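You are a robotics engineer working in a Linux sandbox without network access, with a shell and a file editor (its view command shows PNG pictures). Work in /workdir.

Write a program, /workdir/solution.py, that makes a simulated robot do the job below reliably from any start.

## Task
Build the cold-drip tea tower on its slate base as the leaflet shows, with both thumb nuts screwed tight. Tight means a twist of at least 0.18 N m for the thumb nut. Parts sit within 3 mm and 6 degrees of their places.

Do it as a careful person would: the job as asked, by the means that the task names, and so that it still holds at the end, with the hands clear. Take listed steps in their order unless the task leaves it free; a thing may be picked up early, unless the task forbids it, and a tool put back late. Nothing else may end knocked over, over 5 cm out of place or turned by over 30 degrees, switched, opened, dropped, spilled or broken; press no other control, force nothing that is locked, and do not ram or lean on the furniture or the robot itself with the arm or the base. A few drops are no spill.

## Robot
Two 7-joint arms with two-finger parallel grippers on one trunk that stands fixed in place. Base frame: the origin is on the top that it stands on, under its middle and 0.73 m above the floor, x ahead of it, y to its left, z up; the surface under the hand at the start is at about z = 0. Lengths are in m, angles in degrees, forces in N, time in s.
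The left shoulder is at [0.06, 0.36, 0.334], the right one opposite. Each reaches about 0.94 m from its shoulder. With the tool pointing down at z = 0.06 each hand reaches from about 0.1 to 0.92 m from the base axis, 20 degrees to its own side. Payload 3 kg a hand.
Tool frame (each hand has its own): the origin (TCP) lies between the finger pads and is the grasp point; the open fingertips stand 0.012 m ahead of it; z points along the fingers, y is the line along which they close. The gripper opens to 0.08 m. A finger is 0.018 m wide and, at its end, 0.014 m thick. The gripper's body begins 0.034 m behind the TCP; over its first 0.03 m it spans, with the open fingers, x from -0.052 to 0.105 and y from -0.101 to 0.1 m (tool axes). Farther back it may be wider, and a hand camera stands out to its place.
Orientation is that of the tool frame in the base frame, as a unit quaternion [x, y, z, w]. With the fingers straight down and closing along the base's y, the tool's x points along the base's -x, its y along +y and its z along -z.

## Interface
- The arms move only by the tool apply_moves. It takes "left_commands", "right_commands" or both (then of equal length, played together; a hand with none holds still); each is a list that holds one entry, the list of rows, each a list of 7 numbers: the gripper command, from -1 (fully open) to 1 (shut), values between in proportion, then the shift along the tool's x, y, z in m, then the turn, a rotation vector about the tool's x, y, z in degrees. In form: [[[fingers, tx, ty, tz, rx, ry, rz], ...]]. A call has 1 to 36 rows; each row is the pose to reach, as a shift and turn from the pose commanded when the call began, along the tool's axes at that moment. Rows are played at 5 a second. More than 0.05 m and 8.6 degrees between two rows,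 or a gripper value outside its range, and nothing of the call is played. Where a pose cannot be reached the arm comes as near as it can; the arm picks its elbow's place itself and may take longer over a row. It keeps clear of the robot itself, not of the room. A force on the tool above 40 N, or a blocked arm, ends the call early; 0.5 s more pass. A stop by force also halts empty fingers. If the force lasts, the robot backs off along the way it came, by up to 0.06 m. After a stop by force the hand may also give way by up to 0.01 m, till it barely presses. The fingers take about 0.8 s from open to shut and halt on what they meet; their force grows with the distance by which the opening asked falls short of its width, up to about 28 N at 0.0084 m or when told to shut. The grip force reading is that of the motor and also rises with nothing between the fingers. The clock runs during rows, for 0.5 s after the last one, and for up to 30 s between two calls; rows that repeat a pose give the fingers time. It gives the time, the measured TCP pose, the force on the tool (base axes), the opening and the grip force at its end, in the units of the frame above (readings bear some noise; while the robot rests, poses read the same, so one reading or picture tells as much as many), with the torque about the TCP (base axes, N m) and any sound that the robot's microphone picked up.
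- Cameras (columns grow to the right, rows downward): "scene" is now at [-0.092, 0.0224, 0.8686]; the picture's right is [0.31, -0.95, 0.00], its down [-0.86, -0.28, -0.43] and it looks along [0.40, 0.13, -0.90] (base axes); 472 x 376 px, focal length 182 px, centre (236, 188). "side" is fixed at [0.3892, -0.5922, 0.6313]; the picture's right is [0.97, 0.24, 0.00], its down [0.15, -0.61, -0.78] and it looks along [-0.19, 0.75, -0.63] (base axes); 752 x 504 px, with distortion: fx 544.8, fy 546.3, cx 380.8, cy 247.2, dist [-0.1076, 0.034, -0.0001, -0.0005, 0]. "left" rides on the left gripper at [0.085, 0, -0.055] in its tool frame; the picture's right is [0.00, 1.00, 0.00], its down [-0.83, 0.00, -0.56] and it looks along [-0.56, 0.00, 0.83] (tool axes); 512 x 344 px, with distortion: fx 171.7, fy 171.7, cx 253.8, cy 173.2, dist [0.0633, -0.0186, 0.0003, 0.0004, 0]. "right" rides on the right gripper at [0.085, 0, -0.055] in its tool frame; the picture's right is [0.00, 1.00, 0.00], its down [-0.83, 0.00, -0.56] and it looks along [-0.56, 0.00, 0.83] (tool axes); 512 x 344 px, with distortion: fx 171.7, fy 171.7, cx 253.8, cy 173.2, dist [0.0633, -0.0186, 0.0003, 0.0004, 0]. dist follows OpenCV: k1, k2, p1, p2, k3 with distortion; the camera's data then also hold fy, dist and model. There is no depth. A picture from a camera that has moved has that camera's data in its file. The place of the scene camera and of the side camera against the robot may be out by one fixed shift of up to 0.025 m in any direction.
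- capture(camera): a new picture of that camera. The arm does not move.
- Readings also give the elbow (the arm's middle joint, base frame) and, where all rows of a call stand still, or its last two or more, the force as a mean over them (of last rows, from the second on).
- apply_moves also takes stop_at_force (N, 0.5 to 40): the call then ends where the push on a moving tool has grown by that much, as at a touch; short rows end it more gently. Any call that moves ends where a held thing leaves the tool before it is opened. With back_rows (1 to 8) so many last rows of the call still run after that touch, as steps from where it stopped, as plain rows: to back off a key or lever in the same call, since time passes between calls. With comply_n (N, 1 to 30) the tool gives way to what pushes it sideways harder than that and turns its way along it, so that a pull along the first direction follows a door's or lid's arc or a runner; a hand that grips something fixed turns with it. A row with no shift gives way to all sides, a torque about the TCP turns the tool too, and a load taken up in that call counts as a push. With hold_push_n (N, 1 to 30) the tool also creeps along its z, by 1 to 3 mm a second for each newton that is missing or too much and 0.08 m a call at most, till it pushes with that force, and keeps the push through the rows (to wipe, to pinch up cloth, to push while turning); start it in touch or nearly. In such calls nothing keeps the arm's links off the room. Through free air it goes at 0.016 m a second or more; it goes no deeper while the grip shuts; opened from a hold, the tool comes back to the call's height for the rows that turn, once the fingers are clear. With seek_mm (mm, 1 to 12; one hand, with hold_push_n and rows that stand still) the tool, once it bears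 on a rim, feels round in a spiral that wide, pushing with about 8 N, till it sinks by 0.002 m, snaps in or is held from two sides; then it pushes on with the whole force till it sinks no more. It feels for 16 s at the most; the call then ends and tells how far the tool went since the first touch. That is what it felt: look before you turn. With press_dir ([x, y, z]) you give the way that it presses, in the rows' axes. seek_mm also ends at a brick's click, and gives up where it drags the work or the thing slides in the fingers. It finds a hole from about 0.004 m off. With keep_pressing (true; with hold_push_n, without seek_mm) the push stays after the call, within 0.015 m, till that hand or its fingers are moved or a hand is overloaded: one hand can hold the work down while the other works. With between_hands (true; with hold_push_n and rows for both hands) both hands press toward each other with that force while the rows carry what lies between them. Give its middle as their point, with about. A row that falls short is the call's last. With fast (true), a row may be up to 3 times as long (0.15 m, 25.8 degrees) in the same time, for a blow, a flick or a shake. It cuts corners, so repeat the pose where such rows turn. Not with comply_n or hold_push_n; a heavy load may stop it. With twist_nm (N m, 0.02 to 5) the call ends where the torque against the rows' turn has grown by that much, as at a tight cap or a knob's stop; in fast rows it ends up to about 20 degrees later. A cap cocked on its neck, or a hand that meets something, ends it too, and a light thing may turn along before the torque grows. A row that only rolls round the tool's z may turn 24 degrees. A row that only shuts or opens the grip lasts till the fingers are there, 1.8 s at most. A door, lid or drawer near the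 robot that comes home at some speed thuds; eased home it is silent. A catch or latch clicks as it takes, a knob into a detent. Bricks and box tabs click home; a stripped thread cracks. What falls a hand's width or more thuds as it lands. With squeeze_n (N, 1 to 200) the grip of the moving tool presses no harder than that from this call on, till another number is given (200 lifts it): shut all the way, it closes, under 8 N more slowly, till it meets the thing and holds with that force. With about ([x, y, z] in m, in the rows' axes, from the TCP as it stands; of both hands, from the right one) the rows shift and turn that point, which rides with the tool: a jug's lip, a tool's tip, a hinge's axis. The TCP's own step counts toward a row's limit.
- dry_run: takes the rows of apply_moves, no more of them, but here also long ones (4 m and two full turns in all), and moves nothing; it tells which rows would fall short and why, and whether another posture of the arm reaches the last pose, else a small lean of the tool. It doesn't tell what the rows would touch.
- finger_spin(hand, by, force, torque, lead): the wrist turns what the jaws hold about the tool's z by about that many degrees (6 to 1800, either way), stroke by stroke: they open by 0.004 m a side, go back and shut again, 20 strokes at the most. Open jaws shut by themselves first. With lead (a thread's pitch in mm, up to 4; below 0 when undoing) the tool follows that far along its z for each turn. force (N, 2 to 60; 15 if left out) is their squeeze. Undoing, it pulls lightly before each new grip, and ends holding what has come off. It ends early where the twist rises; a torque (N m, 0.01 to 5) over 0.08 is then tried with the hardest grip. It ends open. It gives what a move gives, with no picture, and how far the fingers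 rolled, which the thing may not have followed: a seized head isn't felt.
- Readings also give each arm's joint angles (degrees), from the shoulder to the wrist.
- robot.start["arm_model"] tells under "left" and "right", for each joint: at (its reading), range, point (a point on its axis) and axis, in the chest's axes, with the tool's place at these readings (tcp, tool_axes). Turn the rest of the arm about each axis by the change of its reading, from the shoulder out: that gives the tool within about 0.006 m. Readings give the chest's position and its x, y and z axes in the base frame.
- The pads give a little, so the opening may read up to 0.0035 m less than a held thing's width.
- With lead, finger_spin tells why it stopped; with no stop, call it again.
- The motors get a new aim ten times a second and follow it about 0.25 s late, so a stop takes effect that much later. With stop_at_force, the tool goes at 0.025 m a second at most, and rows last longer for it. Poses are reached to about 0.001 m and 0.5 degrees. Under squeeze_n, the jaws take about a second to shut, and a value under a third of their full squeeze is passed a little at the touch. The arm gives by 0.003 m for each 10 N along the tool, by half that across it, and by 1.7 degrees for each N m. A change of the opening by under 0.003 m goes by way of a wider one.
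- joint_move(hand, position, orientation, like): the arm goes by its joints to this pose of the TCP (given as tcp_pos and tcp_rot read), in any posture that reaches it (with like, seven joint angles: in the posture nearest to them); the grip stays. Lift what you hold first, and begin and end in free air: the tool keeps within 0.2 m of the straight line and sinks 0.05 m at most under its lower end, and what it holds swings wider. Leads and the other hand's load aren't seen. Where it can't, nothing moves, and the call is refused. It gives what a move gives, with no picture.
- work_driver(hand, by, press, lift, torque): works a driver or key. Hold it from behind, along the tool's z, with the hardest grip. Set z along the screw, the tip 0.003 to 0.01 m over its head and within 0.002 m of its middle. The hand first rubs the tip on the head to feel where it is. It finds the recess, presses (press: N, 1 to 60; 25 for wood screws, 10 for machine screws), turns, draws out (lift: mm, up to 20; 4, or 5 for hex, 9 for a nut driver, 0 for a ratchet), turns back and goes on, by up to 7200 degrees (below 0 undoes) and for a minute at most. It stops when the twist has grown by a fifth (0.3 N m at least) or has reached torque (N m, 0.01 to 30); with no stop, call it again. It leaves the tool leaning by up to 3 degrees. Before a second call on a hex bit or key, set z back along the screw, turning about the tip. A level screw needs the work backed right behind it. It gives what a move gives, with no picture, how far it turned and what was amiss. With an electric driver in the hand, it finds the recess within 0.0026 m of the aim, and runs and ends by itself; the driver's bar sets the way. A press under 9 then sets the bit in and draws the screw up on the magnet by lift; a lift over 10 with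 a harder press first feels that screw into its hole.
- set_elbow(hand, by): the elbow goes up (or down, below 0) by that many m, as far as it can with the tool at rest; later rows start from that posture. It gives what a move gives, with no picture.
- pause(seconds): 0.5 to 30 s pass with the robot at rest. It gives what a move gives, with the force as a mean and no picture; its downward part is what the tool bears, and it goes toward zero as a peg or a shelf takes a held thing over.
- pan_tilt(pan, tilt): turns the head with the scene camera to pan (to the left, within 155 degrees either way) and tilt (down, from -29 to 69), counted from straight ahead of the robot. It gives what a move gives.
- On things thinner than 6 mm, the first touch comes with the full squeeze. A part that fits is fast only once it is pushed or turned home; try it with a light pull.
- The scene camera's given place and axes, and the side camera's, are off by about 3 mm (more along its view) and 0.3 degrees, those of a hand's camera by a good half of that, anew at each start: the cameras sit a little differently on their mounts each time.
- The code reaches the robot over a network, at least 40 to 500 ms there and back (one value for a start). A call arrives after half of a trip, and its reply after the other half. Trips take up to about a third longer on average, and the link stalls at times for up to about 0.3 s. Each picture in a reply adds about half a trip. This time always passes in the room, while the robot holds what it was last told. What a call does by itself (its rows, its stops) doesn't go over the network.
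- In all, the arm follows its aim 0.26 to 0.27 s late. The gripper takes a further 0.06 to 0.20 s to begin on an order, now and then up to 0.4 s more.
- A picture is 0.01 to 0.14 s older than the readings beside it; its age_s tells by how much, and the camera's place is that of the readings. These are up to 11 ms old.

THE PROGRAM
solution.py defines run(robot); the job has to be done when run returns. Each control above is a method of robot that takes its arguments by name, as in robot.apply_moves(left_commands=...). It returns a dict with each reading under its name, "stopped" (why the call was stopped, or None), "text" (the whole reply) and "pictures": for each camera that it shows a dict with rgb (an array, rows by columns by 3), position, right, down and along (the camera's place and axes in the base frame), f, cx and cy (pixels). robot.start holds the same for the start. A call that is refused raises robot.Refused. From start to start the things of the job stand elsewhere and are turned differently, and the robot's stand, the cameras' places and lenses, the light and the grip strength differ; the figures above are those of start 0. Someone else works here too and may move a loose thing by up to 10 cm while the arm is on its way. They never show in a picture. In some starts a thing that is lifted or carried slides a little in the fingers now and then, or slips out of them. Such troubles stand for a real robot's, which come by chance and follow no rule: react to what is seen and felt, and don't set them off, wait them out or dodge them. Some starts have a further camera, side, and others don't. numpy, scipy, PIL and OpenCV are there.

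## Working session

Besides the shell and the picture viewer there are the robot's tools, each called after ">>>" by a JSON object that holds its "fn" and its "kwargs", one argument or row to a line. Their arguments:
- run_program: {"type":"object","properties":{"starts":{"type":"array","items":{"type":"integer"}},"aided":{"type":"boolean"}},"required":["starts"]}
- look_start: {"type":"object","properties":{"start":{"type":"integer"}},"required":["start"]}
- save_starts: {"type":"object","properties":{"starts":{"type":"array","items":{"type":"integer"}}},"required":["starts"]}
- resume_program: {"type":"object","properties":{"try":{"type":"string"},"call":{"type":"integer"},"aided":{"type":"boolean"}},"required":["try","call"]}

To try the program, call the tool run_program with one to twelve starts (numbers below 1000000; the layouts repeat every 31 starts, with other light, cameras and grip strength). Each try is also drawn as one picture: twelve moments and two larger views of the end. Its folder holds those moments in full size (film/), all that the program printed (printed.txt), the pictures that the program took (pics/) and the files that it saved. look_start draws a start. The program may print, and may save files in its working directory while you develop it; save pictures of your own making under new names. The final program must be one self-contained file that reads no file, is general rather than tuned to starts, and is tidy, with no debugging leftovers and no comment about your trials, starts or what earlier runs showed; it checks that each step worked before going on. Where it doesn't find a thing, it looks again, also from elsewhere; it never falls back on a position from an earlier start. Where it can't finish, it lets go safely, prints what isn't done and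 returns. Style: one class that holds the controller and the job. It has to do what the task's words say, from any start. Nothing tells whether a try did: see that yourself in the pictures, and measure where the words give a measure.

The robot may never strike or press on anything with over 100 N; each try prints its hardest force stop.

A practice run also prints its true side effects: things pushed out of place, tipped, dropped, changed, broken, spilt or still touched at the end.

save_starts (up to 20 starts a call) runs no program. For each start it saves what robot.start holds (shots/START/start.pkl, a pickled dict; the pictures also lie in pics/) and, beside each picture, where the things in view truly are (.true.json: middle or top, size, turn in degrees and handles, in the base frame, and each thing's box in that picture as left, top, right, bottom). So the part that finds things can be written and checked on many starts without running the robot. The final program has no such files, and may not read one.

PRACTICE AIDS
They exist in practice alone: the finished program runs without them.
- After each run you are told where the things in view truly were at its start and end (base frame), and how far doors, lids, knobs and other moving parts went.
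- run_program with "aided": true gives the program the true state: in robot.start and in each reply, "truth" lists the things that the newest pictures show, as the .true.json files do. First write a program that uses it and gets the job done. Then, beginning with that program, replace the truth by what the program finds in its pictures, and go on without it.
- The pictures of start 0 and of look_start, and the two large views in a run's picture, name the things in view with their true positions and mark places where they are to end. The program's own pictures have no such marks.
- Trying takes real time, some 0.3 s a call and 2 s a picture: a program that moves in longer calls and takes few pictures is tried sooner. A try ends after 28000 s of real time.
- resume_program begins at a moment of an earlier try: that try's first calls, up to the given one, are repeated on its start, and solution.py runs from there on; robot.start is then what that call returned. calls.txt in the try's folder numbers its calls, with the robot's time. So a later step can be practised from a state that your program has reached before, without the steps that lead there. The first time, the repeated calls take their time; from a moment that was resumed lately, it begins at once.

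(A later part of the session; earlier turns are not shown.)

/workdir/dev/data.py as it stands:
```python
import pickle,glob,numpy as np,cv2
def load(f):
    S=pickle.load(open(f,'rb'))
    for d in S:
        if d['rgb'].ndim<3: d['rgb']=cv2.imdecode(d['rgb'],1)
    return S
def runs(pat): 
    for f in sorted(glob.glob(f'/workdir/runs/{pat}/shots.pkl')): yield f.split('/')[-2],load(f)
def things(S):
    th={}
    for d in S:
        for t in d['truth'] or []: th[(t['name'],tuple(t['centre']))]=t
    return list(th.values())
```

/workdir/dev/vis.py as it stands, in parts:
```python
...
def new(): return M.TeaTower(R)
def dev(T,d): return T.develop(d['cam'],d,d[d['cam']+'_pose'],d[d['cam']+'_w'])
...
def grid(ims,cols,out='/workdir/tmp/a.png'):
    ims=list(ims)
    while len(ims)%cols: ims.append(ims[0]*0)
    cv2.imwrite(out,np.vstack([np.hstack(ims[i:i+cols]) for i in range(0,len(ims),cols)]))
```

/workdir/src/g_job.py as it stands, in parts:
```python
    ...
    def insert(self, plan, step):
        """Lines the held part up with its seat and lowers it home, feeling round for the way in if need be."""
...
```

View /workdir/tmp/a.png

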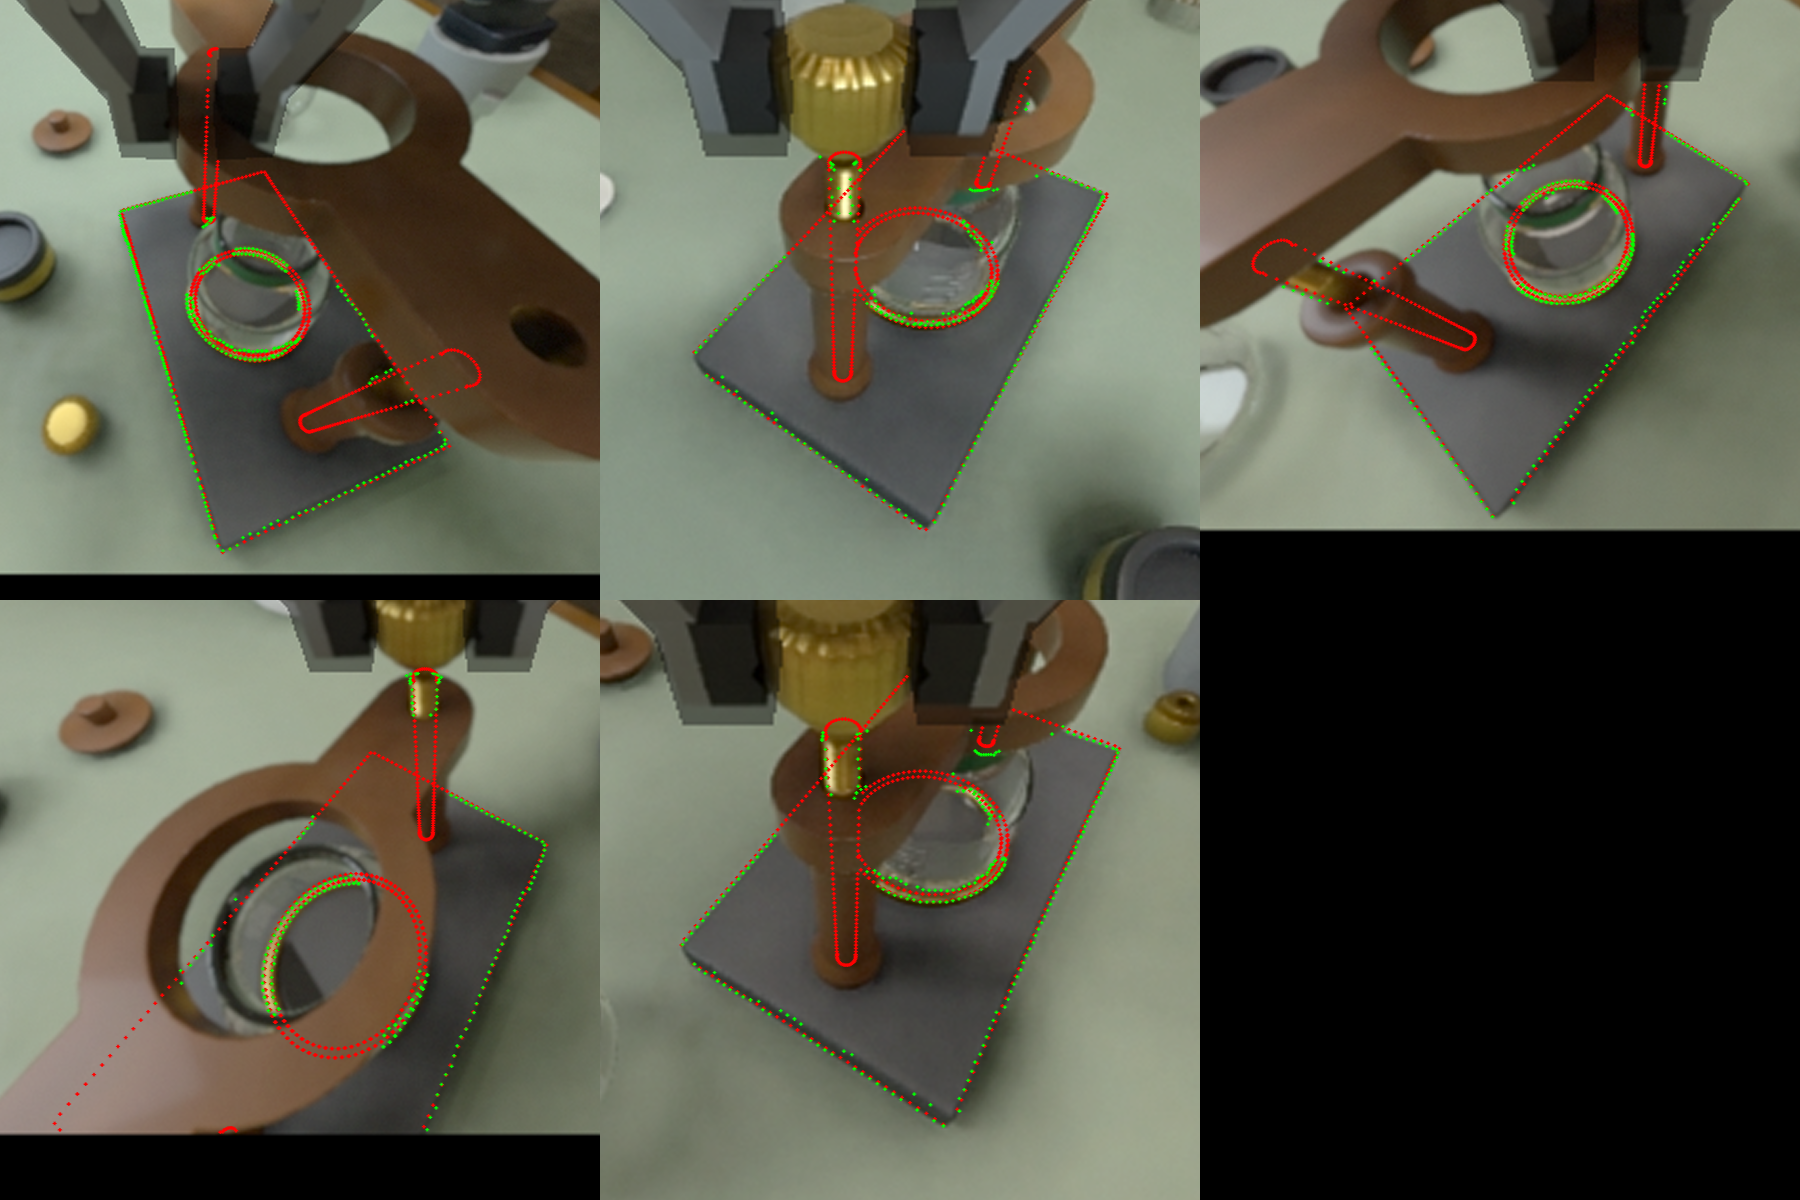

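```bash
cd /workdir && cat > tmp/t.py <<'E'
import sys; sys.path.insert(0,'dev')
from vis import *
ims=[]
for r,st in (('014_start28',4),('014_start4',5),('014_start4',3),('014_start11',2)):
    S=load(f'runs/{r}/shots.pkl'); d=[d for d in S if d['tag']=='insert' and d['step']==st][-1]
    T=new(); T.__dict__.update(d['belief']); v=dev(T,d)
    f=lambda a:cv2.resize(a[::-1,::-1][40:,110:400],None,fx=1.5,fy=1.5)
    ims+=[f((255*(v['rgb'][:,:,::-1]/255)**.7).astype(np.uint8))]+[f(np.dstack([v['colours'][c]*255]*3).astype(np.uint8)) for c in('grey','solid')]+[f(np.dstack([v['colours'][c]*255 for c in('table','brass','wood')]).astype(np.uint8))]
grid(ims,4)
E
OMP_NUM_THREADS=1 python tmp/t.py
```

```text
(no output)
```

View /workdir/tmp/a.png

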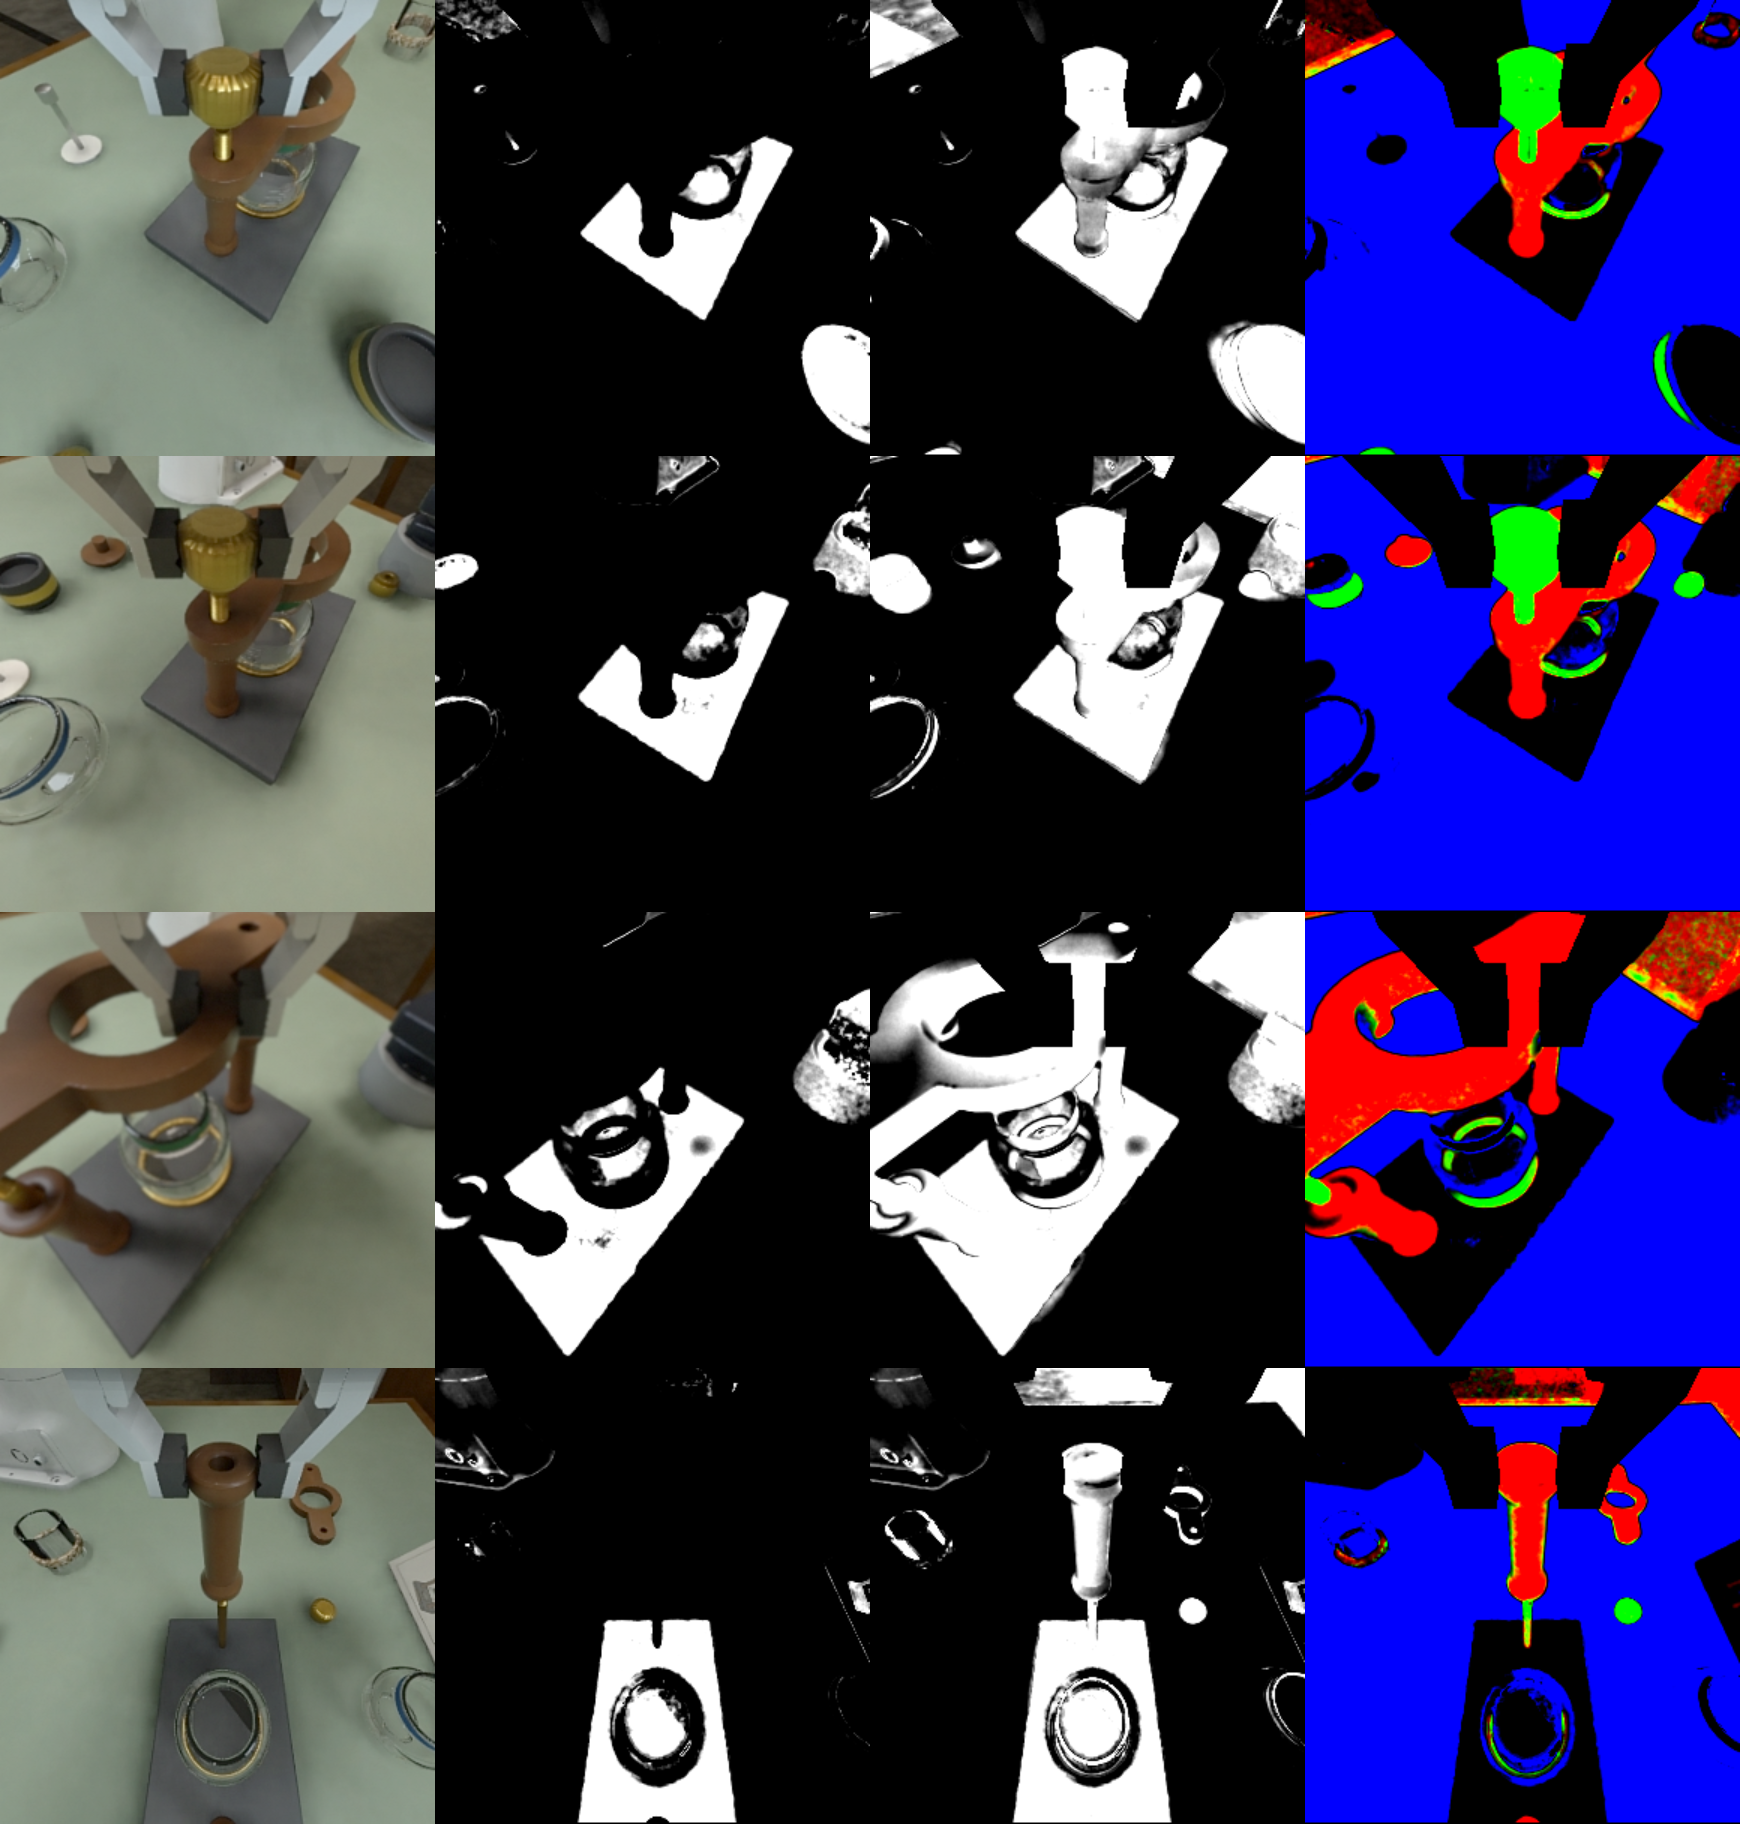

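```bash
cd /workdir; ls; wc -l src/* dev/*; cat src/a_head.py src/b_shapes.py src/c_init.py
```

```text
dev
pics
runs
shots
solution.py
src
start0
tmp
    39 src/a_head.py
    61 src/b_shapes.py
    16 src/c_init.py
   241 src/d_motion.py
   217 src/e_vision.py
   229 src/f_world.py
   344 src/g_job.py
   119 dev/aided1.py
     2 dev/build.sh
    17 dev/close.py
    13 dev/data.py
     9 dev/ed.py
    29 dev/fake.py
    37 dev/geo.py
    73 dev/harness.py
     3 dev/lg.sh
    47 dev/lib0.py
    25 dev/m_api.py
    23 dev/m_closeups.py
    20 dev/m_fine.py
   274 dev/motion.py
     2 dev/pr.sh
    16 dev/sheet.py
    12 dev/ss.py
    45 dev/survey1.py
     7 dev/truth.py
    45 dev/tune.py
    26 dev/vis.py
  1991 total
"""Builds the cold-drip tea tower with two arms and their hand cameras."""
import cv2
import numpy as np
from scipy.spatial.transform import Rotation

HANDS = ("left", "right")
SIDE = {"left": 1.0, "right": -1.0}
SHOULDER = {hand: np.array([0.06, 0.36 * SIDE[hand], 0.334]) for hand in HANDS}
LINKS = np.array([(0, 0, 0), (0, 0, 0), (0, 0, .316), (.0825, 0, 0), (-.0825, 0, .384), (0, 0, 0), (-.088, 0, .207)])
UP = np.array([0.0, 0.0, 1.0])

# Balls that cover an arm: link, centre in the link's frame, radius.  Link 6 is the tool.
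ARM_BALLS = (
    [(0, 0, y, 0, .066) for y in (-.065, .065)]
    + [(2, 0, 0, z, .066) for z in (-.2, -.1)]
    + [(3, 0, y, 0, .068) for y in (-.05, .05)]
    + [(4, 0, 0, z, .07) for z in (-.3, -.22)]
    + [(4, 0, y, z, r) for y, z, r in ((.04, -.14, .06), (.07, -.07, .055), (.075, 0, .062), (0, 0, .062))]
    + [(5, -.088, 0, z, .058) for z in (-.01, .035)]
    + [(6, 0, 0, -.14, .05), (6, 0, .07, -.138, .034), (6, 0, -.07, -.138, .034)]
    + [(6, 0, y, -.098, .032) for y in np.linspace(-.075, .075, 7)]
    + [(6, 0, y, -.07, .025) for y in np.linspace(-.08, .08, 7)]
    + [(6, x, y, -.044, .01) for x in (-.011, .011) for y in np.linspace(-.092, .092, 14)]
    + [(6, -.037, y, z, .018) for y in (-.018, .018) for z in (-.072, -.095)]
    + [(6, .094, 0, -.068, .025), (6, .065, 0, -.085, .012), (6, .045, 0, -.096, .012)]
)
# Balls of one finger: distance from its pad, place along the tool's z, radius.
FINGER_BALLS = ((.007, .004, .008), (.009, -.006, .009), (.014, -.017, .011), (.015, -.027, .012))
# Convex pieces of one finger as its camera sees them; a corner is (half width, distance from the pad, tool z).
HAND_HULLS = (((.0095, 0, .0125), (.0095, .0145, .0125), (.0095, 0, -.007), (.0095, .0145, -.007)),
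              ((.0095, .008, -.005), (.0095, .0145, -.005), (.011, .016, -.028), (.011, .027, -.026)),
              ((.011, .002, -.03), (.011, .027, -.026), (.011, 0, -.038), (.011, .027, -.038)))
PALM_EDGE = np.array([0.018, 0, -0.0365])
MOUNT_SLACK = np.array([.002, .002, .002, .003, .003, .003])
CAMERA = np.array([[0.085, 0, -0.055], [-0.56, 0, 0.83]])
# How far a fit may move a thing that stands on the table, and a little more for what the arm's readings miss.
FLAT = np.array([.002, .002, 0, 0, 0, .02])
STEADY = np.array([0, 0, .001, .002, .002, 0])
NUDGES = [(0, 0), (0, 0)] + [r * np.array([np.cos(a), np.sin(a)]) for r, n in ((.0013, 5), (.0026, 8)) for a in np.arange(n) * 6.28 / n]

# Each part in mm: radius, height, lowest place of the fingertips on it, width between the pads.
PARTS = {
    "yoke": (39, 14, 2.5, 13.5), "drip valve": (27, 40, 20, 53.5), "pillar": (13.5, 90, 78, 26),
    "leaf chamber": (29.5, 68, 44, 49), "carafe": (36, 80, 64, 47), "water globe": (36, 74, 63, 51),
    "lid": (28, 27, 13.5, 16.5), "filter": (21, 78, 66, 12.5), "thumb nut": (13.5, 21, 3.5, 26),
}
PARTS = {kind: np.array(sizes) / 1000 for kind, sizes in PARTS.items()}
# The leaflet's steps: the part, its place along the base, and the height of its foot as it enters and at rest.
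STEPS = (
    ("carafe", 0, .024, .020), ("pillar", -.07, .139, .020), ("pillar", .07, .139, .020), ("yoke", 0, .139, .110),
    ("thumb nut", -.07, .139, .124), ("thumb nut", .07, .139, .124), ("leaf chamber", 0, .124, .104),
    ("filter", 0, .172, .109), ("drip valve", 0, .172, .164), ("water globe", 0, .204, .194), ("lid", 0, .268, .261),
)
TABLE = (-0.08, 0.68, -0.47, 0.66)
# Where each camera stands to see the whole table: x, y, yaw.
SURVEY = {"left": ((.47, .42, 0), (.25, .45, 0), (.2, .1, -45), (.45, .12, -20)), "right": ((.45, -.2, 0), (.2, -.15, 45))}
LEANS = (0, 15, -15, 25, -25, 35, -35, 45, 55)
LIFT = 0.1
LEAD = 0.002

# What the cameras see of each thing: a colour and its drums, in mm.  A drum is (x, half length, half width, radius,
# foot, top); a negative radius makes it a hole.
SHAPES = {
    "base": {"grey": [(0, 99.7, 59.8, 0, 0, 20)],
             "brass": [(0, 0, 0, 36.4, 22, 23), (0, 0, 0, -33.6, 22, 23), (-70, 0, 0, 3.7, 20, 138), (70, 0, 0, 3.7, 20, 138)]},
    "carafe": {"dark": [(0, 0, 0, 23.7, 67.8, 80)]},
    "pillar": {"wood": [(0, 0, 0, 13.3, 1.5, 8.3), (0, 0, 0, 9.6, 8.3, 82.8), (0, 0, 0, 13.3, 82.8, 89.5)]},
    "yoke": {"wood": [(0, 0, 0, 39, 0, 14), (0, 70, 0, 17, 0, 14), (0, 0, 0, -26, 0, 14)]},
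    "thumb nut": {"brass": [(0, 0, 0, 9.7, 0, 5.6), (0, 0, 0, 13.4, 5.6, 18.8), (0, 0, 0, 11.6, 18.8, 20.2),
                            (0, 0, 0, 9.5, 20.2, 21.6)]},
    "leaf chamber": {"dark": [(0, 0, 0, 24.9, 65, 68)], "cork": [(0, 0, 0, 29, 20.2, 32.5)]},
    "filter": {"white": [(0, 0, 0, 20.6, 4.3, 7.8)]},
    "drip valve": {"solid": [(0, 0, 0, 20.5, 0, 9.2), (0, 0, 0, 26.9, 9.2, 40.6)]},
    "water globe": {"dark": [(0, 0, 0, 25.7, 64.2, 73.7)]},
    "lid": {"wood": [(0, 0, 0, 22, 0, 8.6), (0, 0, 0, 27.9, 8.6, 12), (0, 0, 0, 8.5, 12, 27)]},
}
# How each thing is told from the rest: the step of the search in mm, the yaws to try, and level loops of
# (colour, share of the loop that shows it, or below 0 that must not, x, half length, half width, radius, height).
SIGNS = {
    "base": (12, range(0, 180, 12), [("grey", .8, 0, 90, 50, 0, 20), ("grey", -.6, 0, 100, 60, 12, 12)]),
    "leaflet": (10, range(-12, 13, 3), [("paper", .9, -88, 0, 205, 0, 14), ("paper", -.8, -106, 0, 205, 0, 0),
                                        ("paper", .9, -50, 0, 205, 0, 80)]),
    "carafe": (4, [0], [("dark", .8, 0, 0, 0, 22.5, 76), ("dark", -.9, 0, 0, 0, 11, 76), ("green", .3, 0, 0, 0, 23, 71),
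                        ("blue", -.4, 0, 0, 0, 23, 71), ("wood", -.5, 0, 0, 0, 22.5, 76)]),
    "pillar": (5, [0], [("wood", .9, 0, 0, 0, 9, 88), ("wood", .9, 0, 0, 0, 4, 60), ("wood", .9, 0, 0, 0, 4, 30),
                        ("wood", .9, 0, 0, 0, 8, 5), ("wood", -.9, 0, 0, 0, 21, 88), ("wood", -.9, 0, 0, 0, 26, 5)]),
    "yoke": (7, range(0, 180, 12), [("wood", .9, 0, 0, 0, 32.5, 12), ("wood", -.8, 0, 0, 0, 10, 7),
                                    ("wood", .9, -62, 16, 0, 8, 12), ("wood", .9, 62, 16, 0, 8, 12),
                                    ("wood", -.6, 0, 50, 0, 52, 7)]),
    "thumb nut": (5, [0], [("brass", .9, 0, 0, 0, 3, 15), ("brass", .9, 0, 0, 0, 9.5, 15), ("brass", -.3, 0, 0, 0, 24, 12),
                           ("table", .7, 0, 0, 0, 24, 12)]),
    "leaf chamber": (4, [0], [("dark", .7, 0, 0, 0, 23.5, 66), ("cork", .5, 0, 0, 0, 27.5, 27), ("cork", -.8, 0, 0, 0, 39, 27),
                              ("wood", -.4, 0, 0, 0, 23.5, 66), ("grey", -.6, 0, 0, 0, 20, 40), ("wood", -.4, 0, 0, 0, 10, 27)]),
    "filter": (6, [0], [("white", .8, 0, 0, 0, 15, 5), ("white", -.6, 0, 0, 0, 29, 3)]),
    "drip valve": (6, [0], [("grey", .8, 0, 0, 0, 21, 40), ("grey", .8, 0, 0, 0, 9, 40), ("grey", -.6, 0, 0, 0, 36, 38),
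                            ("solid", .9, 0, 0, 0, 21, 14)]),
    "water globe": (4, [0], [("dark", .7, 0, 0, 0, 24.5, 71), ("dark", -.9, 0, 0, 0, 12, 71), ("blue", .25, 0, 0, 0, 25, 68),
                             ("green", -.6, 0, 0, 0, 25, 68), ("wood", -.5, 0, 0, 0, 24.5, 71)]),
    "lid": (6, [0], [("wood", .9, 0, 0, 0, 22, 11), ("wood", .9, 0, 0, 0, 9, 11), ("wood", -.6, 0, 0, 0, 38, 9)]),
}


class TeaTower:
    def __init__(self, robot):
        self.robot = robot
        self.state = dict(robot.start)
        self.limits = np.radians(robot.start["arm_model"]["left"]["range"])
        self.opening = {hand: 0.08 for hand in HANDS}
        self.load = {hand: None for hand in HANDS}
        self.mount = {hand: np.zeros(6) for hand in HANDS}
        self.leaflet = None
        self.base = None
        self.loose = []
        self.built = []
        self.held = None
        self.barred = []
```

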